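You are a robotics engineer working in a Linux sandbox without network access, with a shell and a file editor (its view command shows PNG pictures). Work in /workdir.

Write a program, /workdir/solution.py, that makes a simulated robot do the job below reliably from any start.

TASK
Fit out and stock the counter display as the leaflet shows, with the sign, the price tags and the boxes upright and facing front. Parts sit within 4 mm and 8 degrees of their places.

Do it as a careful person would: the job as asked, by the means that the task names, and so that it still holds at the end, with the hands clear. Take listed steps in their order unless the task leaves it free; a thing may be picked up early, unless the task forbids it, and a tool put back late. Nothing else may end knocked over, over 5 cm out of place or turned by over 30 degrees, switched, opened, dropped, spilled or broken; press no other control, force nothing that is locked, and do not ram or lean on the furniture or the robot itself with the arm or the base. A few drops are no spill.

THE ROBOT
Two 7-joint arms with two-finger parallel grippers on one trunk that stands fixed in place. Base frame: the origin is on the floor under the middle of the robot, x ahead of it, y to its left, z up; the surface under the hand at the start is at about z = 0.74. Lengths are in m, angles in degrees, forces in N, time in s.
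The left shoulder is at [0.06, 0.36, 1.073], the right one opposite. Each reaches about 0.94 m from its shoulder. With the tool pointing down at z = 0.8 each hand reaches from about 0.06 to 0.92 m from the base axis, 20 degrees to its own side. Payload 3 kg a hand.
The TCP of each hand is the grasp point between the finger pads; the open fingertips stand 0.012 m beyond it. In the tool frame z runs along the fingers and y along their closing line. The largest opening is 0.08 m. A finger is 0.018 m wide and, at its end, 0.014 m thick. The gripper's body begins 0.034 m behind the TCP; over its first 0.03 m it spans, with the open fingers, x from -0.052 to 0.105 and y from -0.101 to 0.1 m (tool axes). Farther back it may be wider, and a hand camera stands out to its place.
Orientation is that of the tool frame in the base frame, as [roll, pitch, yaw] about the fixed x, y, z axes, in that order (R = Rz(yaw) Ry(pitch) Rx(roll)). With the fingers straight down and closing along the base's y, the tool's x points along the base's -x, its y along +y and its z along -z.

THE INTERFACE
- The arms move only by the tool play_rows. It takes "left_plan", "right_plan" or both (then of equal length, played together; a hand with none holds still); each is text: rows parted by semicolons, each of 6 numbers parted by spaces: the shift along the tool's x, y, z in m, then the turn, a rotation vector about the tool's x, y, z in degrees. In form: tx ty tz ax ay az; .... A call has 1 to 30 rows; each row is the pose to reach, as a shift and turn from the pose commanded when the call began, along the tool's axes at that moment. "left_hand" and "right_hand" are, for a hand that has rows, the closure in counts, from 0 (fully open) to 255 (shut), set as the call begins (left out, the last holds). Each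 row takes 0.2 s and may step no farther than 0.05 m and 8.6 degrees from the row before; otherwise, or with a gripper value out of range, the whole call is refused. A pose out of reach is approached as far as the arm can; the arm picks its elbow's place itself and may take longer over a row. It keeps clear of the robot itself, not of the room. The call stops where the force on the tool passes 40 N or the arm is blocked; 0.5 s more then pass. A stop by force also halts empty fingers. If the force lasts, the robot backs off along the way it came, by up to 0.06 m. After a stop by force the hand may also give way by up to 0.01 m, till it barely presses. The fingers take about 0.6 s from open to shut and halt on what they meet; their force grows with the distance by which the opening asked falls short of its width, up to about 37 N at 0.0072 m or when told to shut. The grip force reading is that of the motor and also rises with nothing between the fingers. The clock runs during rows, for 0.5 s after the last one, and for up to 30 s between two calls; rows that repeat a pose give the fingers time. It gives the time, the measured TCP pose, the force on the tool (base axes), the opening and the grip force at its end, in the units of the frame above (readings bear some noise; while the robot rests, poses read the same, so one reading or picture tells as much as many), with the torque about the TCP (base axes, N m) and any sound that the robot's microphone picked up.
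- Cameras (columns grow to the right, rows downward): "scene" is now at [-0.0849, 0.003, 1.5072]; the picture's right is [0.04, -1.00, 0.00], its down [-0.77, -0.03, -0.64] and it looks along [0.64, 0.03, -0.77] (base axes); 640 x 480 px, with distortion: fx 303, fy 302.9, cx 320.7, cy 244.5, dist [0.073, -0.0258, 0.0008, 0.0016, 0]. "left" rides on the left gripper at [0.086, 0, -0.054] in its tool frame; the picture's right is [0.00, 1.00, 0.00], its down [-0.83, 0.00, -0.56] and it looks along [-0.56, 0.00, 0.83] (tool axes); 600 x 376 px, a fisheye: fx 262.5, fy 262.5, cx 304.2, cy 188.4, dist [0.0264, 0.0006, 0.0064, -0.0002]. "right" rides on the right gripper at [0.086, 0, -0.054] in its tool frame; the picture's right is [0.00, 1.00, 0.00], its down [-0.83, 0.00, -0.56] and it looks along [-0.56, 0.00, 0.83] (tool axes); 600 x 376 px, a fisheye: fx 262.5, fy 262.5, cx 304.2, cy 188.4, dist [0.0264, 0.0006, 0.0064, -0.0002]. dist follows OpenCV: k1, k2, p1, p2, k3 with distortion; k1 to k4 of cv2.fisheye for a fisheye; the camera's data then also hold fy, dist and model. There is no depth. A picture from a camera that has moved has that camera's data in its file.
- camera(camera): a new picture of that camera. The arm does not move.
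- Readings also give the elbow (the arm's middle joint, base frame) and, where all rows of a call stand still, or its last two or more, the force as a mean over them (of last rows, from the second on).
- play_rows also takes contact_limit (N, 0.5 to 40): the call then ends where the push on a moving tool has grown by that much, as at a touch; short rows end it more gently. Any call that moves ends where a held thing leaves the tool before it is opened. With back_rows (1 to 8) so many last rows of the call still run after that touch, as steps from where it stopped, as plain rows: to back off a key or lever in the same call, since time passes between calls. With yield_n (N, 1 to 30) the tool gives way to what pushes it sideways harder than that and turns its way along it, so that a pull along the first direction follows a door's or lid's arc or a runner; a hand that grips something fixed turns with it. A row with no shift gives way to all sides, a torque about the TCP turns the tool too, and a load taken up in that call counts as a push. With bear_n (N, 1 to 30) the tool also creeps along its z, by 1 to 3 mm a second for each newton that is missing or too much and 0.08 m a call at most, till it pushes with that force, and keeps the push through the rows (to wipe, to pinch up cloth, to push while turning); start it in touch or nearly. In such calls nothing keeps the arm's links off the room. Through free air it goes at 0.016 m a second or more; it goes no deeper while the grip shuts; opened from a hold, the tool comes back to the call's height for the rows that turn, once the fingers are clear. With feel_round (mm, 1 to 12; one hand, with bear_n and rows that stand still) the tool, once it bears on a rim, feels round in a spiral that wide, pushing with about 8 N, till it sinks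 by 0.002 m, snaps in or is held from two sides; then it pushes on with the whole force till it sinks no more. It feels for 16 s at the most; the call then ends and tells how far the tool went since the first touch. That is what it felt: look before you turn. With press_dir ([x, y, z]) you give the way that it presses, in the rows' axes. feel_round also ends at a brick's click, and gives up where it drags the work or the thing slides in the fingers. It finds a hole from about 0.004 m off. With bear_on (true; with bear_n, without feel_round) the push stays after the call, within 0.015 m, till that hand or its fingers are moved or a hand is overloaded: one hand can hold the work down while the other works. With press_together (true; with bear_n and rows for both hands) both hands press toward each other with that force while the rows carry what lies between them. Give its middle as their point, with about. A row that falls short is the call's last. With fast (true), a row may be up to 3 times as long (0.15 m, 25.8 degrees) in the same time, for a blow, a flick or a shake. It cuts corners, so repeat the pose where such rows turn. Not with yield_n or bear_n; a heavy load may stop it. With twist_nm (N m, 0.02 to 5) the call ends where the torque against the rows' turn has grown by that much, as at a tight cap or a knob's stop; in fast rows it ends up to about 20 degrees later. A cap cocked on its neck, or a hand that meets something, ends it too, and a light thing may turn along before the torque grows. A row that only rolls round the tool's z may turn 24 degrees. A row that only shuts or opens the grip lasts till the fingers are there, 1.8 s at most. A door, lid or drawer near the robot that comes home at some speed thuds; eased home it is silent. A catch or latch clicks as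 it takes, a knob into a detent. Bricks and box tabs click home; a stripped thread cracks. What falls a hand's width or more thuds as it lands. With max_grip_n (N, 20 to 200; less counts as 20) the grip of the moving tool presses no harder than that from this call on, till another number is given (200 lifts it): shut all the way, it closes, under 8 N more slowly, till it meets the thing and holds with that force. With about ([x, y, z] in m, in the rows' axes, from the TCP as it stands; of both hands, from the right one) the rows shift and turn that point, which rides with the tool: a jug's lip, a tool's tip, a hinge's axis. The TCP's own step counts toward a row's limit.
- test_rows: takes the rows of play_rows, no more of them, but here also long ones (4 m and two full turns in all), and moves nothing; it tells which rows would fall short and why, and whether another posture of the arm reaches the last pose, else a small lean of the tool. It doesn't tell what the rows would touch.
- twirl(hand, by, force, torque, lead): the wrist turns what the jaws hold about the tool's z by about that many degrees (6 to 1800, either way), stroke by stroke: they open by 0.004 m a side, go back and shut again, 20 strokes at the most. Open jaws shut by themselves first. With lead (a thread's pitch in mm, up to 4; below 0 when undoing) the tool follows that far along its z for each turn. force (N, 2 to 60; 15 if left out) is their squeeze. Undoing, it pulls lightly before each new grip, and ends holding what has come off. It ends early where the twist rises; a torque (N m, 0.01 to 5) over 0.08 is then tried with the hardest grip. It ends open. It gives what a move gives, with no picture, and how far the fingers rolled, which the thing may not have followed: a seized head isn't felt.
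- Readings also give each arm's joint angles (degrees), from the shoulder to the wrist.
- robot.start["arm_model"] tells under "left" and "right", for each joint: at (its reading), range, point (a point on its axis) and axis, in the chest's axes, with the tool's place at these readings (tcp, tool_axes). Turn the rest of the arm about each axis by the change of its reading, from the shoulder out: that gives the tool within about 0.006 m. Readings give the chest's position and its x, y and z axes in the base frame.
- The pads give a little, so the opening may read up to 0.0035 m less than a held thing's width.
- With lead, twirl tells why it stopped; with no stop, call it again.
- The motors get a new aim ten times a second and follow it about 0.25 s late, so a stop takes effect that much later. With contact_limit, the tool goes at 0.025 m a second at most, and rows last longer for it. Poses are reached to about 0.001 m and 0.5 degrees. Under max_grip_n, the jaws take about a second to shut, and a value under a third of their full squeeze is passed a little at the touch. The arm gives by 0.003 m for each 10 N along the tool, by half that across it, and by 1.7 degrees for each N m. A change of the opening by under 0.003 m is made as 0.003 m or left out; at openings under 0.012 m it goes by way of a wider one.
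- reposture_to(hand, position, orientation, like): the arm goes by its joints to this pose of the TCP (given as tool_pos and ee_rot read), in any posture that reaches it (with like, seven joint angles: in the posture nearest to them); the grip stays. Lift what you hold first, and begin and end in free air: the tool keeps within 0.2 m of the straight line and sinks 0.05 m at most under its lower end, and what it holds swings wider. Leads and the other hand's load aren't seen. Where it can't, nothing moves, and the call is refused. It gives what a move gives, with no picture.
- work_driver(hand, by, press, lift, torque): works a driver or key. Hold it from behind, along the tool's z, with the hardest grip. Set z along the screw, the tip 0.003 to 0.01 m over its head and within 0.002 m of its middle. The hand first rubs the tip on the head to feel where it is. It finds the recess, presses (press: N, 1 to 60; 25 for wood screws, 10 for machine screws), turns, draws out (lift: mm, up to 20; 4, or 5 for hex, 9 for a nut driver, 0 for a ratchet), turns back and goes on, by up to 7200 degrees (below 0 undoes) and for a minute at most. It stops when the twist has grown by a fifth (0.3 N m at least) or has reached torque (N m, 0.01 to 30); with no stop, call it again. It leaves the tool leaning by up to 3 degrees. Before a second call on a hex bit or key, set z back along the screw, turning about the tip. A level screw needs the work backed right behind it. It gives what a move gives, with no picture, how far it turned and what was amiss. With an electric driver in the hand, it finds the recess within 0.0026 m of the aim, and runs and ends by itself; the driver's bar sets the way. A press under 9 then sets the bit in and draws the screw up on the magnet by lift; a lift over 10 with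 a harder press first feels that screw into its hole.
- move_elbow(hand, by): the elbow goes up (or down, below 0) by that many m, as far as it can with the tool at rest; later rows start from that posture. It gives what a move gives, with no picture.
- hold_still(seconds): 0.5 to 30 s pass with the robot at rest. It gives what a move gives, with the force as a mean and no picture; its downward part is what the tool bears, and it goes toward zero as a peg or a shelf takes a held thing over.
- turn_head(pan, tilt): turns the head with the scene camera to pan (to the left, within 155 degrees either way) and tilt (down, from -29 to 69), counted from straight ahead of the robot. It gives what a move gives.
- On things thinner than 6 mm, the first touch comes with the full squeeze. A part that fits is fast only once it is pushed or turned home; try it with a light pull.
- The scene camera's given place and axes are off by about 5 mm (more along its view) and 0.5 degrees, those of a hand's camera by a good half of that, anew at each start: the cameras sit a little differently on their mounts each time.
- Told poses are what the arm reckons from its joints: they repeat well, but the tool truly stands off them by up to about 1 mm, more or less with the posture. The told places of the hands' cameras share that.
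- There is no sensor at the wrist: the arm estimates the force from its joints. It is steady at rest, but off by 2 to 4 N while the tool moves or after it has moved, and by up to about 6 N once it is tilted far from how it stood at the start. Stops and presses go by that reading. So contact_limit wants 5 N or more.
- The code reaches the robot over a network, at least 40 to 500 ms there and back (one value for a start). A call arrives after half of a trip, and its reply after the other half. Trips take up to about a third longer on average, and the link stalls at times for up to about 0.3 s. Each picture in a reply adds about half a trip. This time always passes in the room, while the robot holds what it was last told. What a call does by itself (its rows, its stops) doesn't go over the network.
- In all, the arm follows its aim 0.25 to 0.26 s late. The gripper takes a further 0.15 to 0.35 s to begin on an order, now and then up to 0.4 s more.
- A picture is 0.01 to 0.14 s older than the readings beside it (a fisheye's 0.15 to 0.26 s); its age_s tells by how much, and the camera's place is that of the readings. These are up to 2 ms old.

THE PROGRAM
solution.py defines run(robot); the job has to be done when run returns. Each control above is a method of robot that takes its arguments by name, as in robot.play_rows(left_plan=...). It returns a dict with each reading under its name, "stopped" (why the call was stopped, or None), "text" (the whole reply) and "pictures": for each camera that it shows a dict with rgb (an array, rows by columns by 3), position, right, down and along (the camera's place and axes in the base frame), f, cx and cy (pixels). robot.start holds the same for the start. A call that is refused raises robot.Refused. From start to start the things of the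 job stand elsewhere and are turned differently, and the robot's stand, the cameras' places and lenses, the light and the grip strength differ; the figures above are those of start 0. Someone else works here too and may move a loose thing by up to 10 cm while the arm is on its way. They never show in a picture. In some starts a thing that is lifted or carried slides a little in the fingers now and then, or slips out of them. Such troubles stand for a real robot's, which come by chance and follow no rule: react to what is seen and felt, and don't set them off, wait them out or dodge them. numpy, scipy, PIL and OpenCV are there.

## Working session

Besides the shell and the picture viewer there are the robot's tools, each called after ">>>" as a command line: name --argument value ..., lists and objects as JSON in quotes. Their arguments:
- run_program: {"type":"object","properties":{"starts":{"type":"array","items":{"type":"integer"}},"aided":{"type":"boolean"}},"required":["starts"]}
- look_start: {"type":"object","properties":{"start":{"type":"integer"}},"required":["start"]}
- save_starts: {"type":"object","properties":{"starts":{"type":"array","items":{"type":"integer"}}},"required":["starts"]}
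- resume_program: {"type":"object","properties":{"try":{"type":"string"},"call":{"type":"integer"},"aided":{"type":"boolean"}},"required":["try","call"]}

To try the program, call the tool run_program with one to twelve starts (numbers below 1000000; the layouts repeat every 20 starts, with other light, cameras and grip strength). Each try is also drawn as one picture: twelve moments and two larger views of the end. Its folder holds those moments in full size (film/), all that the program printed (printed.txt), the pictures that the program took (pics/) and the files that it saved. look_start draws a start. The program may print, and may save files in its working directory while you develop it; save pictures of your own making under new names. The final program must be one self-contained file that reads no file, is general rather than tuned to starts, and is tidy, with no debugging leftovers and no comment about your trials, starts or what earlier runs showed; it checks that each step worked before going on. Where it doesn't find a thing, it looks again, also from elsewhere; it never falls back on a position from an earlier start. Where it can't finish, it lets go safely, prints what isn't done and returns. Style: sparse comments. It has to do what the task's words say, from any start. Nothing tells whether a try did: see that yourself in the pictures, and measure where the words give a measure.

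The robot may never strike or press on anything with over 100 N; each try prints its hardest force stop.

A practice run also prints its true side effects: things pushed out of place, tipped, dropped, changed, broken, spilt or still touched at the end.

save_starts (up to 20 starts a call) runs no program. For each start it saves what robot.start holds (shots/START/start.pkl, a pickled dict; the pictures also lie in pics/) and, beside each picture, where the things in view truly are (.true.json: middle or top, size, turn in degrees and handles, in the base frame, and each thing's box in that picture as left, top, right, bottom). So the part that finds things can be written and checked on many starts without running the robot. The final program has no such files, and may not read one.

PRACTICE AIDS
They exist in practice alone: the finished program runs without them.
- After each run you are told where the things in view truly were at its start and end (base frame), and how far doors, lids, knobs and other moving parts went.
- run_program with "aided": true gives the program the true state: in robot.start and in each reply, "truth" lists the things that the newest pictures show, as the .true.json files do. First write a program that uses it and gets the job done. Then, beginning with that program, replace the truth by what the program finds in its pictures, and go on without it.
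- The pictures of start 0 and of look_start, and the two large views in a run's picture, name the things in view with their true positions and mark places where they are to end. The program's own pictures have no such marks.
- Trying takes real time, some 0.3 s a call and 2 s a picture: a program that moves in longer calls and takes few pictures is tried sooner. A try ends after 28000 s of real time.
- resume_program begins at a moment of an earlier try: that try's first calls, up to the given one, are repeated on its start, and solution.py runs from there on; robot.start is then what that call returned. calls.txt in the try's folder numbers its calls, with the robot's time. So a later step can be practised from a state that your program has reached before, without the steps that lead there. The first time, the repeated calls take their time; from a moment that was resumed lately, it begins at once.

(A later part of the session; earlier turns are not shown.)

>>> run_program --starts '[167,168,180,187,188,174,179,200,207,208,194,199]' --aided true

```text
start 167: the program ran to its end; ended at 1953 s after 819 calls; force stops 0; side effects: none; picture: runs/047_start167/film.png
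truly, at the start (base frame, m): counter display middle [0.741, 0.135, 0.797], turned 2.0 degrees; white price tag middle [0.305, 0.07, 0.779], turned -89.0 degrees; red price tag middle [0.302, 0.29, 0.779], turned -89.0 degrees; yellow price tag middle [0.306, -0.04, 0.779], turned -89.0 degrees; green price tag middle [0.303, 0.18, 0.779], turned -89.0 degrees; shelf divider middle [0.36, 0.301, 0.784], turned -89.0 degrees; shelf divider middle [0.364, -0.049, 0.784], turned -89.0 degrees; header sign middle [0.362, 0.126, 0.825], turned -89.0 degrees; mini cling film roll middle [0.401, 0.456, 0.767], turned 1.0 degrees; mini cling film roll middle [0.403, 0.544, 0.767], turned -3.0 degrees; mini cling film roll middle [0.405, 0.632, 0.767], turned 0.0 degrees; mini cling film box middle [0.626, 0.43, 0.766], turned 0.0 degrees; mini cling film box middle [0.627, 0.505, 0.766], turned -2.0 degrees; mini cling film box middle [0.629, 0.58, 0.766], turned -1.0 degrees; mini cling film box middle [0.631, 0.655, 0.766], turned -3.0 degrees; snack bag roll middle [0.467, -0.212, 0.767], turned -177.0 degrees
truly, at the end (base frame, m): counter display middle [0.74, 0.135, 0.797], turned 2.0 degrees; white price tag middle [0.633, -0.016, 0.777], turned 2.0 degrees; red price tag middle [0.858, -0.007, 0.777], turned 2.0 degrees; yellow price tag middle [0.629, 0.132, 0.838], turned 2.0 degrees; green price tag middle [0.854, 0.141, 0.838], turned 2.0 degrees; shelf divider middle [0.738, 0.21, 0.859], turned -88.0 degrees; shelf divider middle [0.744, 0.062, 0.798], turned -88.0 degrees; header sign middle [0.736, 0.284, 0.9], turned 2.0 degrees; mini cling film roll middle [0.633, 0.058, 0.82], turned -178.0 degrees; mini cling film roll middle [0.632, 0.026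, 0.787], turned 2.0 degrees; mini cling film roll middle [0.631, 0.089, 0.787], turned 2.0 degrees; mini cling film box middle [0.624, 0.235, 0.847], turned 2.0 degrees; mini cling film box middle [0.624, 0.236, 0.892], turned 2.0 degrees; mini cling film box middle [0.627, 0.175, 0.892], turned 2.0 degrees; mini cling film box middle [0.628, 0.174, 0.847], turned 2.0 degrees; snack bag roll middle [0.855, 0.098, 0.787], turned 2.0 degrees
The display is fitted out and stocked.

start 168: the program ran to its end; ended at 1712 s after 699 calls; force stops 0; side effects: none; picture: runs/047_start168/film.png
truly, at the start (base frame, m): counter display middle [0.723, 0.112, 0.797], turned -8.0 degrees; white price tag middle [0.355, 0.069, 0.779], turned -91.0 degrees; red price tag middle [0.358, 0.289, 0.779], turned -91.0 degrees; yellow price tag middle [0.353, -0.041, 0.779], turned -91.0 degrees; green price tag middle [0.356, 0.179, 0.779], turned -91.0 degrees; shelf divider middle [0.416, 0.298, 0.784], turned -91.0 degrees; shelf divider middle [0.411, -0.052, 0.784], turned -91.0 degrees; header sign middle [0.414, 0.123, 0.825], turned -91.0 degrees; mini cling film roll middle [0.43, 0.453, 0.767], turned 4.0 degrees; mini cling film roll middle [0.426, 0.54, 0.767], turned 0.0 degrees; mini cling film roll middle [0.422, 0.628, 0.767], turned 3.0 degrees; mini cling film box middle [0.655, 0.442, 0.766], turned 3.0 degrees; mini cling film box middle [0.652, 0.517, 0.766], turned 1.0 degrees; mini cling film box middle [0.649, 0.592, 0.766], turned 3.0 degrees; mini cling film box middle [0.645, 0.667, 0.766], turned 1.0 degrees; snack bag roll middle [0.416, -0.204, 0.767], turned -180.0 degrees
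truly, at the end (base frame, m): counter display middle [0.723, 0.112, 0.797], turned -8.0 degrees; white price tag middle [0.59, -0.016, 0.777], turned -8.0 degrees; red price tag middle [0.812, -0.049, 0.777], turned -8.0 degrees; yellow price tag middle [0.611, 0.13, 0.838], turned -8.0 degrees; green price tag middle [0.834, 0.097, 0.838], turned -8.0 degrees; shelf divider middle [0.734, 0.187, 0.859], turned -98.0 degrees; shelf divider middle [0.711, 0.039, 0.798], turned -98.0 degrees; header sign middle [0.745, 0.257, 0.9], turned -8.0 degrees; mini cling film roll middle [0.43, 0.453, 0.767], turned 4.0 degrees; mini cling film roll middle [0.426, 0.54, 0.767], turned 0.0 degrees; mini cling film roll middle [0.422, 0.628, 0.767], turned 3.0 degrees; mini cling film box middle [0.626, 0.233, 0.847], turned -8.0 degrees; mini cling film box middle [0.628, 0.233, 0.892], turned -8.0 degrees; mini cling film box middle [0.618, 0.172, 0.892], turned -8.0 degrees; mini cling film box middle [0.618, 0.17, 0.847], turned -8.0 degrees; snack bag roll middle [0.416, -0.204, 0.767], turned -180.0 degrees
green roll, top: stopped in row 15 (left hand): the held thing left the tool; the commanded pose is now the measured one
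green roll, top: it is not where it was put
green roll, top: no hand can take it there
green roll, top: no hand can take it there
green roll, top: no hand can take it there
green roll, top: no hand can take it there
green roll, top: no hand can take it there
green roll, top: no hand can take it there
green roll, top: no hand can take it there
green roll, top: no hand can take it there
Stopping: gave up on the green roll, top
Not done: green roll, top; red roll, back; red roll, front; silver roll, back; silver roll, front; red roll, top; silver roll, top

start 180: the program ran to its end; ended at 1802 s after 801 calls; force stops 0; side effects: none; picture: runs/047_start180/film.png
truly, at the start (base frame, m): counter display middle [0.699, -0.027, 0.797], turned 1.0 degrees; white price tag middle [0.353, -0.029, 0.779], turned -93.0 degrees; red price tag middle [0.366, 0.19, 0.779], turned -93.0 degrees; yellow price tag middle [0.347, -0.139, 0.779], turned -93.0 degrees; green price tag middle [0.359, 0.08, 0.779], turned -93.0 degrees; shelf divider middle [0.424, 0.197, 0.784], turned -93.0 degrees; shelf divider middle [0.404, -0.153, 0.784], turned -93.0 degrees; header sign middle [0.414, 0.022, 0.825], turned -93.0 degrees; mini cling film roll middle [0.412, 0.369, 0.767], turned 2.0 degrees; mini cling film roll middle [0.413, 0.457, 0.767], turned -2.0 degrees; mini cling film roll middle [0.413, 0.545, 0.767], turned 1.0 degrees; mini cling film box middle [0.637, 0.348, 0.766], turned 1.0 degrees; mini cling film box middle [0.638, 0.423, 0.766], turned -1.0 degrees; mini cling film box middle [0.638, 0.498, 0.766], turned 0.0 degrees; mini cling film box middle [0.638, 0.573, 0.766], turned -2.0 degrees; snack bag roll middle [0.418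, -0.309, 0.767], turned -177.0 degrees
truly, at the end (base frame, m): counter display middle [0.698, -0.026, 0.797], turned 1.0 degrees; white price tag middle [0.588, -0.174, 0.777], turned 1.0 degrees; red price tag middle [0.814, -0.17, 0.777], turned 1.0 degrees; yellow price tag middle [0.586, -0.026, 0.838], turned 1.0 degrees; green price tag middle [0.811, -0.022, 0.838], turned 1.0 degrees; shelf divider middle [0.7, -0.099, 0.798], turned 91.0 degrees; shelf divider middle [0.697, 0.048, 0.859], turned -89.0 degrees; header sign middle [0.696, 0.121, 0.9], turned 1.0 degrees; mini cling film roll middle [0.587, -0.07, 0.787], turned -179.0 degrees; mini cling film roll middle [0.587, -0.101, 0.82], turned 1.0 degrees; mini cling film roll middle [0.589, -0.133, 0.787], turned 1.0 degrees; mini cling film box middle [0.586, 0.077, 0.847], turned 1.0 degrees; mini cling film box middle [0.584, 0.076, 0.892], turned 1.0 degrees; mini cling film box middle [0.585, 0.016, 0.892], turned 1.0 degrees; mini cling film box middle [0.586, 0.015, 0.847], turned 1.0 degrees; snack bag roll middle [0.812, -0.066, 0.787], turned 1.0 degrees
silver roll, top: the display is not where it was
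The display is fitted out and stocked.

start 187: the program ran to its end; ended at 1912 s after 839 calls; force stops 0; side effects: none; picture: runs/047_start187/film.png
truly, at the start (base frame, m): counter display middle [0.741, 0.135, 0.797], turned 2.0 degrees; white price tag middle [0.305, 0.07, 0.779], turned -89.0 degrees; red price tag middle [0.302, 0.29, 0.779], turned -89.0 degrees; yellow price tag middle [0.306, -0.04, 0.779], turned -89.0 degrees; green price tag middle [0.303, 0.18, 0.779], turned -89.0 degrees; shelf divider middle [0.36, 0.301, 0.784], turned -89.0 degrees; shelf divider middle [0.364, -0.049, 0.784], turned -89.0 degrees; header sign middle [0.362, 0.126, 0.825], turned -89.0 degrees; mini cling film roll middle [0.401, 0.456, 0.767], turned 1.0 degrees; mini cling film roll middle [0.403, 0.544, 0.767], turned -3.0 degrees; mini cling film roll middle [0.405, 0.632, 0.767], turned 0.0 degrees; mini cling film box middle [0.626, 0.43, 0.766], turned 0.0 degrees; mini cling film box middle [0.627, 0.505, 0.766], turned -2.0 degrees; mini cling film box middle [0.629, 0.58, 0.766], turned -1.0 degrees; mini cling film box middle [0.631, 0.655, 0.766], turned -3.0 degrees; snack bag roll middle [0.467, -0.212, 0.767], turned -177.0 degrees
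truly, at the end (base frame, m): counter display middle [0.74, 0.136, 0.797], turned 2.0 degrees; white price tag middle [0.632, -0.015, 0.777], turned 2.0 degrees; red price tag middle [0.858, -0.007, 0.777], turned 3.0 degrees; yellow price tag middle [0.628, 0.133, 0.838], turned 2.0 degrees; green price tag middle [0.853, 0.141, 0.838], turned 2.0 degrees; shelf divider middle [0.738, 0.21, 0.859], turned 92.0 degrees; shelf divider middle [0.743, 0.061, 0.798], turned -88.0 degrees; header sign middle [0.736, 0.283, 0.9], turned 2.0 degrees; mini cling film roll middle [0.629, 0.058, 0.821], turned -178.0 degrees; mini cling film roll middle [0.632, 0.026, 0.787], turned 2.0 degrees; mini cling film roll middle [0.632, 0.09, 0.787], turned 2.0 degrees; mini cling film box middle [0.624, 0.236, 0.847], turned 2.0 degrees; mini cling film box middle [0.625, 0.237, 0.892], turned 2.0 degrees; mini cling film box middle [0.628, 0.173, 0.892], turned 2.0 degrees; mini cling film box middle [0.627, 0.176, 0.847], turned 3.0 degrees; snack bag roll middle [0.855, 0.098, 0.787], turned -178.0 degrees
The display is fitted out and stocked.

start 188: the program ran to its end; ended at 2054 s after 807 calls; force stops 0; side effects: none; picture: runs/047_start188/film.png
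truly, at the start (base frame, m): counter display middle [0.723, 0.112, 0.797], turned -8.0 degrees; white price tag middle [0.355, 0.069, 0.779], turned -91.0 degrees; red price tag middle [0.358, 0.289, 0.779], turned -91.0 degrees; yellow price tag middle [0.353, -0.041, 0.779], turned -91.0 degrees; green price tag middle [0.356, 0.179, 0.779], turned -91.0 degrees; shelf divider middle [0.416, 0.298, 0.784], turned -91.0 degrees; shelf divider middle [0.411, -0.052, 0.784], turned -91.0 degrees; header sign middle [0.414, 0.123, 0.825], turned -91.0 degrees; mini cling film roll middle [0.43, 0.453, 0.767], turned 4.0 degrees; mini cling film roll middle [0.426, 0.54, 0.767], turned 0.0 degrees; mini cling film roll middle [0.422, 0.628, 0.767], turned 3.0 degrees; mini cling film box middle [0.655, 0.442, 0.766], turned 3.0 degrees; mini cling film box middle [0.652, 0.517, 0.766], turned 1.0 degrees; mini cling film box middle [0.649, 0.592, 0.766], turned 3.0 degrees; mini cling film box middle [0.645, 0.667, 0.766], turned 1.0 degrees; snack bag roll middle [0.416, -0.204, 0.767], turned -180.0 degrees
truly, at the end (base frame, m): counter display middle [0.723, 0.112, 0.797], turned -8.0 degrees; white price tag middle [0.592, -0.017, 0.777], turned -8.0 degrees; red price tag middle [0.815, -0.048, 0.777], turned -8.0 degrees; yellow price tag middle [0.612, 0.129, 0.838], turned -8.0 degrees; green price tag middle [0.836, 0.098, 0.838], turned -8.0 degrees; shelf divider middle [0.734, 0.186, 0.859], turned -98.0 degrees; shelf divider middle [0.713, 0.04, 0.798], turned -98.0 degrees; header sign middle [0.744, 0.257, 0.9], turned -8.0 degrees; mini cling film roll middle [0.43, 0.453, 0.767], turned 4.0 degrees; mini cling film roll middle [0.425,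 0.51, 0.767], turned 0.0 degrees; mini cling film roll middle [0.421, 0.641, 0.767], turned 6.0 degrees; mini cling film box middle [0.626, 0.232, 0.847], turned -8.0 degrees; mini cling film box middle [0.627, 0.233, 0.892], turned -8.0 degrees; mini cling film box middle [0.618, 0.171, 0.892], turned -8.0 degrees; mini cling film box middle [0.618, 0.172, 0.847], turned -8.0 degrees; snack bag roll middle [0.416, -0.204, 0.767], turned -180.0 degrees
top box, front: stopped in row 5 (left hand): the held thing left the tool; the commanded pose is now the measured one
top box, front: stopped in row 6 (left hand): the held thing left the tool; the commanded pose is now the measured one
silver roll, back: the fingers met something
silver roll, back: the fingers met something
silver roll, back: the fingers met something
silver roll, back: the fingers met something
silver roll, back: the fingers met something
silver roll, back: the fingers met something
silver roll, back: the fingers met something
silver roll, back: the fingers met something
silver roll, back: the fingers met something
silver roll, back: the fingers met something
Stopping: gave up on the silver roll, back
Not done: silver roll, back; silver roll, front; red roll, top; silver roll, top

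start 174: the program ran to its end; ended at 1581 s after 680 calls; force stops 0; side effects: none; picture: runs/047_start174/film.png
truly, at the start (base frame, m): counter display middle [0.69, 0.01, 0.797], turned -91.0 degrees; white price tag middle [0.431, -0.029, 0.779], turned -90.0 degrees; red price tag middle [0.431, 0.191, 0.779], turned -90.0 degrees; yellow price tag middle [0.431, -0.139, 0.779], turned -90.0 degrees; green price tag middle [0.431, 0.081, 0.779], turned -90.0 degrees; shelf divider middle [0.489, 0.202, 0.784], turned -90.0 degrees; shelf divider middle [0.489, -0.148, 0.784], turned -90.0 degrees; header sign middle [0.489, 0.027, 0.825], turned -90.0 degrees; mini cling film roll middle [0.515, 0.365, 0.767], turned 1.0 degrees; mini cling film roll middle [0.517, 0.453, 0.767], turned -3.0 degrees; mini cling film roll middle [0.518, 0.541, 0.767], turned 0.0 degrees; mini cling film box middle [0.74, 0.341, 0.766], turned 0.0 degrees; mini cling film box middle [0.741, 0.416, 0.766], turned -2.0 degrees; mini cling film box middle [0.742, 0.491, 0.766], turned 0.0 degrees; mini cling film box middle [0.744, 0.566, 0.766], turned -2.0 degrees; snack bag roll middle [0.528, -0.3, 0.767], turned -179.0 degrees
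truly, at the end (base frame, m): counter display middle [0.69, 0.01, 0.797], turned -91.0 degrees; white price tag middle [0.546, 0.125, 0.777], turned -91.0 degrees; red price tag middle [0.543, -0.1, 0.777], turned -91.0 degrees; yellow price tag middle [0.694, 0.123, 0.838], turned -91.0 degrees; green price tag middle [0.69, -0.102, 0.838], turned -91.0 degrees; shelf divider middle [0.764, 0.008, 0.859], turned -1.0 degrees; shelf divider middle [0.618, 0.011, 0.798], turned 179.0 degrees; header sign middle [0.837, 0.007, 0.9], turned -91.0 degrees; mini cling film roll middle [0.587, 0.124, 0.787], turned 89.0 degrees; mini cling film roll middle [0.618, 0.123, 0.821], turned -91.0 degrees; mini cling film roll middle [0.65, 0.122, 0.787], turned -91.0 degrees; mini cling film box middle [0.737, 0.121, 0.892], turned -90.0 degrees; mini cling film box middle [0.736, 0.122, 0.847], turned -91.0 degrees; mini cling film box middle [0.798, 0.119, 0.892], turned -91.0 degrees; snack bag roll middle [0.647, -0.102, 0.787], turned -91.0 degrees; snack bag roll middle [0.583, -0.1, 0.787], turned 89.0 degrees
The display is fitted out and stocked.

start 179: the program ran to its end; ended at 1664 s after 672 calls; force stops 0; side effects: none; picture: runs/047_start179/film.png
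truly, at the start (base frame, m): counter display middle [0.706, 0.05, 0.797], turned -91.0 degrees; white price tag middle [0.433, -0.024, 0.779], turned -83.0 degrees; red price tag middle [0.408, 0.194, 0.779], turned -83.0 degrees; yellow price tag middle [0.446, -0.134, 0.779], turned -83.0 degrees; green price tag middle [0.421, 0.085, 0.779], turned -83.0 degrees; shelf divider middle [0.465, 0.211, 0.784], turned -83.0 degrees; shelf divider middle [0.505, -0.137, 0.784], turned -83.0 degrees; header sign middle [0.485, 0.037, 0.825], turned -83.0 degrees; mini cling film roll middle [0.515, 0.374, 0.767], turned 2.0 degrees; mini cling film roll middle [0.515, 0.462, 0.767], turned -2.0 degrees; mini cling film roll middle [0.515, 0.55, 0.767], turned 1.0 degrees; mini cling film box middle [0.74, 0.354, 0.766], turned 1.0 degrees; mini cling film box middle [0.74, 0.429, 0.766], turned -1.0 degrees; mini cling film box middle [0.74, 0.504, 0.766], turned 1.0 degrees; mini cling film box middle [0.74, 0.579, 0.766], turned -1.0 degrees; snack bag roll middle [0.566, -0.327, 0.767], turned -179.0 degrees
truly, at the end (base frame, m): counter display middle [0.705, 0.05, 0.797], turned -91.0 degrees; white price tag middle [0.561, 0.165, 0.777], turned -91.0 degrees; red price tag middle [0.558, -0.06, 0.777], turned -91.0 degrees; yellow price tag middle [0.709, 0.162, 0.838], turned -91.0 degrees; green price tag middle [0.706, -0.063, 0.838], turned -91.0 degrees; shelf divider middle [0.78, 0.049, 0.859], turned 179.0 degrees; shelf divider middle [0.632, 0.051, 0.798], turned 179.0 degrees; header sign middle [0.853, 0.047, 0.9], turned -91.0 degrees; mini cling film roll middle [0.633, 0.163, 0.821], turned -91.0 degrees; mini cling film roll middle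 [0.602, 0.164, 0.787], turned -91.0 degrees; mini cling film roll middle [0.665, 0.162, 0.787], turned -91.0 degrees; mini cling film box middle [0.752, 0.163, 0.892], turned -90.0 degrees; mini cling film box middle [0.751, 0.163, 0.847], turned -91.0 degrees; mini cling film box middle [0.812, 0.16, 0.892], turned -91.0 degrees; snack bag roll middle [0.662, -0.062, 0.787], turned -91.0 degrees; snack bag roll middle [0.631, -0.061, 0.82], turned -91.0 degrees
The display is fitted out and stocked.

start 200: the program ran to its end; ended at 1763 s after 779 calls; force stops 0; side effects: none; picture: runs/047_start200/film.png
truly, at the start (base frame, m): counter display middle [0.699, -0.027, 0.797], turned 1.0 degrees; white price tag middle [0.353, -0.029, 0.779], turned -93.0 degrees; red price tag middle [0.366, 0.19, 0.779], turned -93.0 degrees; yellow price tag middle [0.347, -0.139, 0.779], turned -93.0 degrees; green price tag middle [0.359, 0.08, 0.779], turned -93.0 degrees; shelf divider middle [0.424, 0.197, 0.784], turned -93.0 degrees; shelf divider middle [0.404, -0.152, 0.784], turned -93.0 degrees; header sign middle [0.414, 0.022, 0.825], turned -93.0 degrees; mini cling film roll middle [0.412, 0.37, 0.767], turned 2.0 degrees; mini cling film roll middle [0.413, 0.458, 0.767], turned -2.0 degrees; mini cling film roll middle [0.413, 0.546, 0.767], turned 1.0 degrees; mini cling film box middle [0.637, 0.349, 0.766], turned 1.0 degrees; mini cling film box middle [0.637, 0.424, 0.766], turned -1.0 degrees; mini cling film box middle [0.638, 0.499, 0.766], turned 0.0 degrees; mini cling film box middle [0.638, 0.574, 0.766], turned -2.0 degrees; snack bag roll middle [0.418, -0.309, 0.767], turned -177.0 degrees
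truly, at the end (base frame, m): counter display middle [0.698, -0.026, 0.797], turned 1.0 degrees; white price tag middle [0.588, -0.174, 0.777], turned 1.0 degrees; red price tag middle [0.813, -0.17, 0.777], turned 1.0 degrees; yellow price tag middle [0.586, -0.026, 0.838], turned 1.0 degrees; green price tag middle [0.81, -0.022, 0.838], turned 1.0 degrees; shelf divider middle [0.7, -0.098, 0.798], turned 91.0 degrees; shelf divider middle [0.697, 0.049, 0.859], turned -89.0 degrees; header sign middle [0.696, 0.121, 0.9], turned 1.0 degrees; mini cling film roll middle [0.585, -0.069, 0.787], turned -179.0 degrees; mini cling film roll middle [0.585, -0.101, 0.821], turned -179.0 degrees; mini cling film roll middle [0.588, -0.133, 0.787], turned 1.0 degrees; mini cling film box middle [0.584, 0.076, 0.847], turned 2.0 degrees; mini cling film box middle [0.585, 0.077, 0.892], turned 2.0 degrees; mini cling film box middle [0.584, 0.016, 0.892], turned 2.0 degrees; mini cling film box middle [0.585, 0.015, 0.847], turned 1.0 degrees; snack bag roll middle [0.81, -0.065, 0.787], turned 1.0 degrees
The display is fitted out and stocked.

start 207: the program ran to its end; ended at 892 s after 393 calls; force stops 0; side effects: none; picture: runs/047_start207/film.png
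truly, at the start (base frame, m): counter display middle [0.741, 0.135, 0.797], turned 2.0 degrees; white price tag middle [0.305, 0.071, 0.779], turned -89.0 degrees; red price tag middle [0.302, 0.291, 0.779], turned -89.0 degrees; yellow price tag middle [0.306, -0.039, 0.779], turned -89.0 degrees; green price tag middle [0.303, 0.181, 0.779], turned -89.0 degrees; shelf divider middle [0.36, 0.301, 0.784], turned -89.0 degrees; shelf divider middle [0.364, -0.049, 0.784], turned -89.0 degrees; header sign middle [0.362, 0.126, 0.825], turned -89.0 degrees; mini cling film roll middle [0.401, 0.457, 0.767], turned 1.0 degrees; mini cling film roll middle [0.403, 0.544, 0.767], turned -3.0 degrees; mini cling film roll middle [0.405, 0.632, 0.767], turned 0.0 degrees; mini cling film box middle [0.625, 0.431, 0.766], turned 0.0 degrees; mini cling film box middle [0.627, 0.506, 0.766], turned -2.0 degrees; mini cling film box middle [0.629, 0.581, 0.766], turned -1.0 degrees; mini cling film box middle [0.631, 0.656, 0.766], turned -3.0 degrees; snack bag roll middle [0.467, -0.212, 0.767], turned -177.0 degrees
truly, at the end (base frame, m): counter display middle [0.741, 0.135, 0.797], turned 2.0 degrees; white price tag middle [0.306, 0.07, 0.779], turned -89.0 degrees; red price tag middle [0.303, 0.29, 0.779], turned -89.0 degrees; yellow price tag middle [0.629, 0.132, 0.838], turned 2.0 degrees; green price tag middle [0.446, 0.139, 0.741], turned 180.0 degrees; shelf divider middle [0.738, 0.209, 0.859], turned 92.0 degrees; shelf divider middle [0.744, 0.062, 0.798], turned -88.0 degrees; header sign middle [0.735, 0.284, 0.9], turned 2.0 degrees; mini cling film roll middle [0.401, 0.457, 0.767], turned 1.0 degrees; mini cling film roll middle [0.403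, 0.544, 0.767], turned -3.0 degrees; mini cling film roll middle [0.405, 0.632, 0.767], turned 0.0 degrees; mini cling film box middle [0.625, 0.431, 0.766], turned 0.0 degrees; mini cling film box middle [0.627, 0.506, 0.766], turned -2.0 degrees; mini cling film box middle [0.629, 0.581, 0.766], turned -1.0 degrees; mini cling film box middle [0.631, 0.656, 0.766], turned -3.0 degrees; snack bag roll middle [0.467, -0.212, 0.767], turned -177.0 degrees
green tag: stopped in row 7 (left hand): the held thing left the tool; the commanded pose is now the measured one
Stopping: the green tag was not found
Not done: green tag; white tag; red tag; box, back; box, front; top box, back; top box, front; green roll, back; green roll, front; green roll, top; red roll, back; red roll, front; silver roll, back; silver roll, front; red roll, top; silver roll, top

start 208: the program ran to its end; ended at 1584 s after 734 calls; force stops 0; side effects: none; picture: runs/047_start208/film.png
truly, at the start (base frame, m): counter display middle [0.723, 0.112, 0.797], turned -8.0 degrees; white price tag middle [0.355, 0.069, 0.779], turned -91.0 degrees; red price tag middle [0.358, 0.289, 0.779], turned -91.0 degrees; yellow price tag middle [0.353, -0.041, 0.779], turned -91.0 degrees; green price tag middle [0.356, 0.179, 0.779], turned -91.0 degrees; shelf divider middle [0.416, 0.298, 0.784], turned -91.0 degrees; shelf divider middle [0.411, -0.052, 0.784], turned -91.0 degrees; header sign middle [0.414, 0.123, 0.825], turned -91.0 degrees; mini cling film roll middle [0.43, 0.453, 0.767], turned 4.0 degrees; mini cling film roll middle [0.426, 0.54, 0.767], turned 0.0 degrees; mini cling film roll middle [0.422, 0.628, 0.767], turned 3.0 degrees; mini cling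 film box middle [0.655, 0.442, 0.766], turned 3.0 degrees; mini cling film box middle [0.652, 0.517, 0.766], turned 1.0 degrees; mini cling film box middle [0.649, 0.592, 0.766], turned 3.0 degrees; mini cling film box middle [0.645, 0.667, 0.766], turned 1.0 degrees; snack bag roll middle [0.416, -0.204, 0.767], turned -180.0 degrees
truly, at the end (base frame, m): counter display middle [0.722, 0.114, 0.797], turned -8.0 degrees; white price tag middle [0.59, -0.015, 0.777], turned -8.0 degrees; red price tag middle [0.812, -0.048, 0.777], turned -9.0 degrees; yellow price tag middle [0.612, 0.132, 0.838], turned -9.0 degrees; green price tag middle [0.833, 0.099, 0.838], turned -9.0 degrees; shelf divider middle [0.734, 0.188, 0.859], turned -98.0 degrees; shelf divider middle [0.712, 0.041, 0.798], turned -98.0 degrees; header sign middle [0.745, 0.258, 0.9], turned -8.0 degrees; mini cling film roll middle [0.596, 0.026, 0.787], turned 172.0 degrees; mini cling film roll middle [0.601, 0.058, 0.821], turned -8.0 degrees; mini cling film roll middle [0.606, 0.089, 0.787], turned -8.0 degrees; mini cling film box middle [0.627, 0.234, 0.847], turned -8.0 degrees; mini cling film box middle [0.628, 0.235, 0.892], turned -8.0 degrees; mini cling film box middle [0.617, 0.171, 0.892], turned -8.0 degrees; mini cling film box middle [0.618, 0.172, 0.847], turned -8.0 degrees; snack bag roll middle [0.82, -0.007, 0.787], turned -8.0 degrees
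The display is fitted out and stocked.

start 194: the program ran to its end; ended at 1548 s after 744 calls; force stops 0; side effects: none; picture: runs/047_start194/film.png
truly, at the start (base frame, m): counter display middle [0.69, 0.01, 0.797], turned -91.0 degrees; white price tag middle [0.431, -0.029, 0.779], turned -90.0 degrees; red price tag middle [0.431, 0.191, 0.779], turned -90.0 degrees; yellow price tag middle [0.431, -0.139, 0.779], turned -90.0 degrees; green price tag middle [0.431, 0.081, 0.779], turned -90.0 degrees; shelf divider middle [0.489, 0.201, 0.784], turned -90.0 degrees; shelf divider middle [0.489, -0.149, 0.784], turned -90.0 degrees; header sign middle [0.489, 0.026, 0.825], turned -90.0 degrees; mini cling film roll middle [0.515, 0.365, 0.767], turned 1.0 degrees; mini cling film roll middle [0.517, 0.453, 0.767], turned -3.0 degrees; mini cling film roll middle [0.518, 0.541, 0.767], turned 0.0 degrees; mini cling film box middle [0.74, 0.341, 0.766], turned 0.0 degrees; mini cling film box middle [0.741, 0.416, 0.766], turned -2.0 degrees; mini cling film box middle [0.743, 0.491, 0.766], turned 0.0 degrees; mini cling film box middle [0.744, 0.566, 0.766], turned -2.0 degrees; snack bag roll middle [0.528, -0.3, 0.767], turned -179.0 degrees
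truly, at the end (base frame, m): counter display middle [0.689, 0.009, 0.797], turned -91.0 degrees; white price tag middle [0.544, 0.122, 0.777], turned -90.0 degrees; red price tag middle [0.542, -0.103, 0.777], turned -91.0 degrees; yellow price tag middle [0.692, 0.122, 0.838], turned -91.0 degrees; green price tag middle [0.69, -0.104, 0.838], turned -90.0 degrees; shelf divider middle [0.764, 0.008, 0.859], turned -1.0 degrees; shelf divider middle [0.616, 0.009, 0.798], turned 180.0 degrees; header sign middle [0.836, 0.007, 0.9], turned -91.0 degrees; mini cling film roll middle [0.585, 0.123, 0.787], turned -91.0 degrees; mini cling film roll middle [0.617, 0.122, 0.821], turned -91.0 degrees; mini cling film roll middle [0.649, 0.122, 0.787], turned -91.0 degrees; mini cling film box middle [0.734, 0.122, 0.892], turned -91.0 degrees; mini cling film box middle [0.735, 0.121, 0.847], turned -91.0 degrees; mini cling film box middle [0.797, 0.12, 0.892], turned -91.0 degrees; snack bag roll middle [0.646, -0.103, 0.787], turned -91.0 degrees; snack bag roll middle [0.614, -0.103, 0.82], turned -91.0 degrees
box, back: stopped in row 5 (left hand): the held thing left the tool; the commanded pose is now the measured one
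The display is fitted out and stocked.

start 199: the program ran to its end; ended at 1371 s after 680 calls; force stops 0; side effects: none; picture: runs/047_start199/film.png
truly, at the start (base frame, m): counter display middle [0.706, 0.05, 0.797], turned -91.0 degrees; white price tag middle [0.433, -0.024, 0.779], turned -83.0 degrees; red price tag middle [0.408, 0.194, 0.779], turned -83.0 degrees; yellow price tag middle [0.446, -0.134, 0.779], turned -83.0 degrees; green price tag middle [0.421, 0.085, 0.779], turned -83.0 degrees; shelf divider middle [0.465, 0.211, 0.784], turned -83.0 degrees; shelf divider middle [0.505, -0.137, 0.784], turned -83.0 degrees; header sign middle [0.485, 0.037, 0.825], turned -83.0 degrees; mini cling film roll middle [0.515, 0.374, 0.767], turned 2.0 degrees; mini cling film roll middle [0.515, 0.462, 0.767], turned -2.0 degrees; mini cling film roll middle [0.515, 0.55, 0.767], turned 1.0 degrees; mini cling film box middle [0.74, 0.354, 0.766], turned 1.0 degrees; mini cling film box middle [0.74, 0.429, 0.766], turned -1.0 degrees; mini cling film box middle [0.74, 0.504, 0.766], turned 1.0 degrees; mini cling film box middle [0.74, 0.579, 0.766], turned -1.0 degrees; snack bag roll middle [0.566, -0.327, 0.767], turned -179.0 degrees
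truly, at the end (base frame, m): counter display middle [0.707, 0.049, 0.797], turned -90.0 degrees; white price tag middle [0.561, 0.162, 0.777], turned -90.0 degrees; red price tag middle [0.56, -0.063, 0.777], turned -90.0 degrees; yellow price tag middle [0.709, 0.161, 0.838], turned -90.0 degrees; green price tag middle [0.708, -0.063, 0.838], turned -90.0 degrees; shelf divider middle [0.782, 0.049, 0.859], turned -180.0 degrees; shelf divider middle [0.634, 0.049, 0.798], turned 180.0 degrees; header sign middle [0.854, 0.048, 0.9], turned -90.0 degrees; mini cling film roll middle [0.602, 0.162, 0.787], turned -90.0 degrees; mini cling film roll middle [0.634, 0.162, 0.82], turned -90.0 degrees; mini cling film roll middle [0.666, 0.163, 0.787], turned -90.0 degrees; mini cling film box middle [0.753, 0.162, 0.892], turned -90.0 degrees; mini cling film box middle [0.812, 0.161, 0.892], turned -90.0 degrees; mini cling film box middle [0.751, 0.161, 0.847], turned -90.0 degrees; snack bag roll middle [0.633, -0.062, 0.821], turned -90.0 degrees; snack bag roll middle [0.665, -0.062, 0.787], turned -90.0 degrees
The display is fitted out and stocked.
```

```bash
cd /workdir; grep -n -A60 '^green roll, top' runs/047_start168/log.txt | head -48 | cut -c1-170; echo ======; grep -n -B6 -A32 '^silver roll, back' runs/047_start188/log.txt | head -64 | cut -c1-170; echo =====; grep -A50 '^green tag' runs/047_start207/log.txt | head -40 | cut -c1-170
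```

```text
194:green roll, top: l c10.0 s-86 cam-1 ln5 rl32 rel[-0 20] t=938
195-  pre p97 #474 sup0.86 [-0.7 1.1 -0.3 0.0 0.3 -0.1] e0.96 
196-  near p98 #480 sup0.79 [0.7 0.3 -0.0 -0.0 -0.0 0.1] e0.68 
197-  gripped p99 #486 op43.3 F[-0.8 1.1 2.9]  d[0.0 0.0 0.0 0.0 0.0 -0.0]
198-  slide p100 #488 m0.22 [-0.8 -7.2 1.4]
199-  watch p100 #488 op43.5 F[-0.8 0.0 -0.7]  d[0.0 0.0 0.0 0.0 0.0 -0.0]
200-   #489 STOP stopped in row 15 (left hand): the held thing left the tool; the commanded pose is now the measured one
201-  note p100 #489 CARRY stopped in row 15 (left hand): the held thing left the tool; the commanded pose is now the measured one
202-   #490 hold_still right [-14.8, -38.3, -23.9, 139.5, -14.9, 77.0, -30.5]
203-  note p100 #492 SETBACK stopped in row 15 (left hand): the held thing left the tool; the commanded pose is now the measured one
204-  post p101 #495 sup0.20 [-1.9 0.8 0.0 -0.0 0.0 -1.3] e0.15 
205-   #497 reposture_to left [8.3, 40.2, 1.1, 66.5, 12.3, 64.1, -54.9]
206-   #498 hold_still right [-14.8, -38.3, -23.9, 139.5, -14.9, 77.0, -30.5]
207-  again p102 #499 sup0.26 [0.9 -4.8 0.2 0.0 0.0 -0.0] e0.23 
208-  note p103 #501 scan green roll [0.84 0.17 0.77]
209-  note p103 #501 SETBACK it is not where it was put
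210-  post p104 #503 sup0.18 [1.6 -0.8 0.0 -0.0 -0.1 1.3] e0.32 
211-   #506 reposture_to left [-45.9, -34.9, 0.7, 140.5, 0.5, 74.1, -45.1]
212-   #507 hold_still right [-14.8, -38.4, -23.9, 139.5, -14.9, 77.0, -30.5]
213-  again p105 #510 sup0.18 [-5.8 9.3 -0.0 -0.0 0.0 0.8] e0.26 
214-  note p106 #512 scan green roll [0.82 0.04 0.77]
215-  note p106 #512 SETBACK no hand can take it there
216-  post p107 #517 sup0.19 [1.3 3.3 0.1 -0.0 -0.0 -0.3] e0.20 
217-  again p108 #522 sup0.35 [0.0 2.1 -0.0 -0.0 -0.0 6.0] e0.11 
218-  note p109 #524 scan green roll [0.83 0.08 0.77]
219-  note p109 #524 SETBACK no hand can take it there
220-  post p110 #529 sup0.63 [-0.1 -0.7 -0.0 0.0 -0.0 1.0] e0.11 
221-  again p111 #534 sup0.34 [9.3 -0.7 0.0 0.0 -0.0 1.2] e0.08 
222-  note p112 #536 scan green roll [0.83 0.08 0.77]
223-  note p112 #536 SETBACK no hand can take it there
224-   #541 reposture_to left [21.8, 44.7, -0.1, 76.7, -7.8, 45.3, 26.6]
225-   #542 hold_still right [-43.0, -35.0, -1.4, 140.0, -1.0, 75.0, -43.7]
226-  post p113 #543 sup0.61 [0.4 -2.0 -0.0 -0.0 -0.0 1.5] e0.11 
227-  again p114 #548 sup0.39 [-11.8 -1.7 -0.1 -0.0 0.0 0.8] e0.19 
228-   #550 reposture_to right [24.7, 50.9, 0.4, 58.8, 9.6, 58.2, -39.2]
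229-   #551 hold_still right [24.7, 51.0, 0.4, 58.7, 9.5, 58.2, -39.1]
230-  note p115 #552 scan green roll [0.83 0.08 0.77]
231-  note p116 #557 scan green roll [0.83 0.08 0.77]
232-  note p117 #559 scan green roll [0.83 0.08 0.77]
233-  note p119 #566 scan green roll [0.88 0.06 0.77]
234-  note p120 #568 scan green roll [0.94 0.08 0.77]
235-  note p122 #575 scan green roll [0.88 0.06 0.77]
236-  note p123 #577 scan green roll [1.01 0.22 0.77]
237-  note p125 #584 scan green roll [0.88 0.06 0.77]
238-  note p126 #586 scan green roll [0.95 0.08 0.77]
239-   #590 reposture_to right [47.2, -6.3, 2.3, 138.2, 0.4, 48.2, 49.0]
240-   #591 hold_still right [47.0, -6.3, 2.3, 138.2, 0.4, 48.2, 49.0]
241-  note p127 #592 scan green roll [0.4  0.   0.77]
======
286-  sight p139 #679 sup0.55/183 [1.4 -1.1 -0.6 0.0]
287-  down p139 #683 short0.5 F[-0.1 -0.8 -0.9]  q[35 64 -18 61 32 53 18]
288-   #687 reposture_to right [28.4, 48.8, -0.5, 65.7, -10.6, 53.9, 41.6]
289-   #688 hold_still right [28.5, 48.8, -0.6, 65.7, -10.5, 53.9, 41.5]
290-  post p140 #690 sup0.81 [1.6 0.4 -0.1 -0.0 0.1 0.2] e1.00 
291-  note p140 #690 off [1.4 0.5 -0.1 0.0 0.1 0.2] 
292:silver roll, back: l c6.1 s-67 cam-1 ln1 rl33 rel[-9 10] t=1572
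293-   #695 reposture_to left [-14.5, -15.0, 0.5, 158.1, 0.4, 36.8, -189.6]
294-   #696 hold_still right [-17.3, -37.5, -22.1, 139.1, -13.7, 77.0, -32.0]
295-  pre p141 #697 sup0.94 [-1.2 1.2 -0.0 -0.0 -0.1 0.1] e0.76 true[1.0 -0.7 0.2] y-1 t75
296-  near p142 #703 sup0.97 [-0.2 -0.3 0.1 -0.0 0.0 -0.1] e0.97 true[1.2 -0.4 0.1] y-1 t75
297-  note p142 #705 SETBACK the fingers met something
298:silver roll, back: l c8.6 s-66 cam+1 ln1 rl34 rel[-9 11] t=1627
299-  pre p143 #709 sup0.98 [1.1 -0.8 0.0 -0.0 0.0 0.0] e0.97 true[-0.1 0.1 0.2] y-1 t75
300-  near p144 #712 sup0.87 [-0.1 0.3 0.1 -0.0 0.0 -0.0] e1.00 true[0.0 -0.1 0.1] y-1 t75
301-  note p144 #714 SETBACK the fingers met something
302:silver roll, back: l c9.2 s-67 cam-1 ln0 rl33 rel[-9 11] t=1670
303-  pre p145 #718 sup0.94 [-0.9 0.7 -0.0 -0.0 -0.1 -0.1] e0.76 true[0.8 -0.6 0.2] y-1 t75
304-  near p146 #724 sup0.98 [-0.0 -0.5 0.0 0.0 0.0 -0.0] e0.95 true[0.8 -0.1 0.2] y-1 t75
305-  note p146 #726 SETBACK the fingers met something
306:silver roll, back: l c11.8 s66 cam+1 ln3 rl35 rel[-3 17] t=1720
307-  pre p147 #729 sup0.94 [0.2 -0.1 -0.0 -0.0 -0.0 0.0] e0.76 true[0.6 -0.5 0.2] y-1 t75
308-  near p148 #735 sup0.96 [-0.5 -0.3 0.0 -0.0 -0.0 -0.0] e0.95 true[1.1 -0.2 0.2] y-1 t75
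309-  note p148 #737 SETBACK the fingers met something
310:silver roll, back: l c12.2 s-65 cam-1 ln2 rl34 rel[-8 10] t=1766
311-  pre p149 #740 sup0.94 [-0.3 0.1 -0.0 0.0 -0.0 -0.0] e0.76 true[0.9 -0.6 0.2] y-1 t75
312-  near p150 #746 sup0.97 [-0.3 -0.3 0.1 -0.0 0.0 -0.0] e0.97 true[1.1 -0.4 0.1] y-1 t75
313-  note p150 #748 SETBACK the fingers met something
314:silver roll, back: l c8.9 s53 cam+1 ln7 rl10 rel[-62 4] t=1812
315-  pre p151 #751 sup0.94 [0.1 0.0 -0.0 0.0 -0.0 -0.0] e0.76 true[0.8 -0.7 0.2] y-1 t75
316-  near p152 #757 sup0.97 [-0.2 -0.3 0.0 -0.0 -0.0 -0.0] e0.93 true[0.9 -0.3 0.2] y-1 t75
317-  note p152 #759 SETBACK the fingers met something
318:silver roll, back: l c10.9 s-49 cam-1 ln2 rl10 rel[-62 0] t=1859
319-  pre p153 #762 sup0.94 [0.1 0.1 0.0 0.0 -0.0 0.0] e0.76 true[0.7 -0.7 0.2] y-1 t75
320-  near p154 #768 sup0.95 [-0.1 -0.4 0.1 -0.0 0.0 -0.0] e0.94 true[0.8 -0.4 0.1] y-1 t75
321-  note p154 #770 SETBACK the fingers met something
322:silver roll, back: l c11.9 s53 cam+1 ln6 rl10 rel[-62 4] t=1906
323-  pre p155 #773 sup0.94 [-0.2 0.0 -0.0 -0.0 -0.0 -0.0] e0.76 true[0.9 -0.7 0.3] y-1 t75
324-  near p156 #779 sup0.96 [0.2 -0.5 -0.0 -0.0 0.0 -0.0] e0.93 true[0.7 -0.2 0.3] y-1 t75
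325-  note p156 #781 SETBACK the fingers met something
326:silver roll, back: l c13.9 s-50 cam-1 ln4 rl10 rel[-62 0] t=1952
327-  pre p157 #784 sup0.94 [0.2 0.1 -0.0 0.0 0.0 0.0] e0.76 true[0.8 -0.8 0.3] y-1 t75
328-  near p158 #790 sup0.96 [-0.1 -0.5 0.1 -0.0 0.0 -0.1] e0.98 true[0.8 -0.4 0.1] y-1 t75
329-  note p158 #792 SETBACK the fingers met something
330:silver roll, back: l c14.9 s53 cam+1 ln7 rl10 rel[-62 3] t=1998
331-  pre p159 #795 sup0.94 [0.1 0.1 -0.0 -0.0 -0.0 -0.0] e0.76 true[0.6 -0.9 0.3] y-1 t75
332-  near p160 #801 sup0.98 [-0.2 -0.8 0.0 -0.0 -0.0 -0.0] e0.98 true[0.8 -0.1 0.3] y-1 t75
333-  note p160 #803 SETBACK the fingers met something
334-FINAL 6 unseen; sign [1.0 -0.8 1.1]; top box, back [0.9 1.2 0.2]
335-real 3150 s cpu 1399
=====
green tag: l c5.2 s8 cam+1 ln17 rl0 rel[0 -0] t=403
   #188 reposture_to left [29.8, -11.6, 1.2, 162.4, 1.3, 28.9, 95.8]
   #189 hold_still right [-45.6, -34.8, 0.5, 140.2, 0.4, 74.6, -45.4]
  pre p38 #190 sup0.97 [-0.4 0.2 -0.1 -0.0 -0.1 0.4] e1.00 true[1.5 0.1 0.1] y-0 t0
  near p39 #196 sup0.93 [0.1 -0.6 -0.0 -0.0 -0.0 -0.2] e1.00 true[1.4 0.7 0.1] y0 t0
  gripped p40 #202 op2.5 F[-0.5 -0.3 1.3] true[1.5 -0.0 0.0] y-0 t0 d[-0.0 -0.0 0.0 -0.0 0.0 -0.0]
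   #204 STOP stopped in row 7 (left hand): the held thing left the tool; the commanded pose is now the measured one
  note p40 #204 CARRY stopped in row 7 (left hand): the held thing left the tool; the commanded pose is now the measured one
   #205 hold_still right [-45.6, -34.8, 0.4, 140.1, 0.4, 74.7, -45.4]
   #212 reposture_to left [-45.9, -34.9, 0.8, 140.3, 0.2, 74.6, -45.2]
   #213 hold_still right [-45.5, -34.8, 0.4, 140.1, 0.4, 74.7, -45.4]
   #216 reposture_to right [53.2, 17.4, 1.8, 118.8, -0.6, 43.1, -38.8]
   #217 hold_still right [53.2, 17.4, 1.8, 118.8, -0.7, 43.1, -38.7]
   #221 reposture_to right [-46.2, -34.1, 1.2, 139.7, 0.8, 74.7, -45.9]
   #222 hold_still right [-46.1, -34.2, 1.2, 139.7, 0.7, 74.7, -45.8]
   #224 reposture_to left [33.7, -9.4, -0.2, 154.7, 0.3, 34.2, -72.6]
   #225 hold_still right [-46.1, -34.3, 1.2, 139.7, 0.7, 74.6, -45.8]
  hunt p43 #226 sup0.52 [0.0 0.0 0.0 -0.0 -0.0 -0.0] e0.24 true[7.3 -5.5 -1.3] y-90 t90 th92 n46
  note p44 #229 scan green tag [0.4  0.13 0.78]
  note p45 #231 scan green tag [0.4  0.13 0.78]
  note p46 #233 scan green tag [0.4  0.13 0.78]
   #235 reposture_to left [-46.1, -35.1, 0.9, 140.4, 0.4, 74.7, -45.6]
   #236 hold_still right [-46.1, -34.2, 1.1, 139.7, 0.7, 74.6, -45.9]
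   #240 reposture_to right [-27.7, 0.2, 27.2, 129.1, 0.0, 50.9, -0.2]
   #241 hold_still right [-27.7, 0.2, 27.2, 129.1, 0.0, 50.9, -0.2]
  note p48 #242 scan green tag [ 0.61 -0.36  0.78]
   #244 reposture_to right [-22.0, 0.4, 31.3, 129.1, -0.3, 50.3, 9.4]
   #245 hold_still right [-22.0, 0.4, 31.3, 129.1, -0.3, 50.3, 9.4]
  note p49 #246 scan green tag [ 0.61 -0.28  0.78]
  note p51 #251 scan green tag [ 0.61 -0.36  0.78]
   #253 reposture_to right [15.9, 3.5, 1.8, 124.9, 0.0, 51.7, 17.8]
   #254 hold_still right [15.8, 3.5, 1.8, 124.9, 0.0, 51.7, 17.8]
  note p52 #255 scan green tag [ 0.61 -0.2   0.78]
   #257 reposture_to right [-46.0, -34.5, 1.0, 140.0, 0.6, 74.7, -45.3]
   #258 hold_still right [-46.0, -34.5, 1.0, 140.0, 0.6, 74.7, -45.3]
   #262 reposture_to right [-27.5, 0.3, 27.0, 129.3, 0.0, 50.7, -0.4]
   #263 hold_still right [-27.5, 0.3, 27.0, 129.3, 0.0, 50.7, -0.4]
  note p54 #264 scan green tag [ 0.61 -0.36  0.78]
   #266 reposture_to right [16.9, 3.6, 0.8, 124.9, 0.1, 51.7, 17.6]
   #267 hold_still right [16.8, 3.6, 0.9, 124.9, 0.1, 51.7, 17.7]
```

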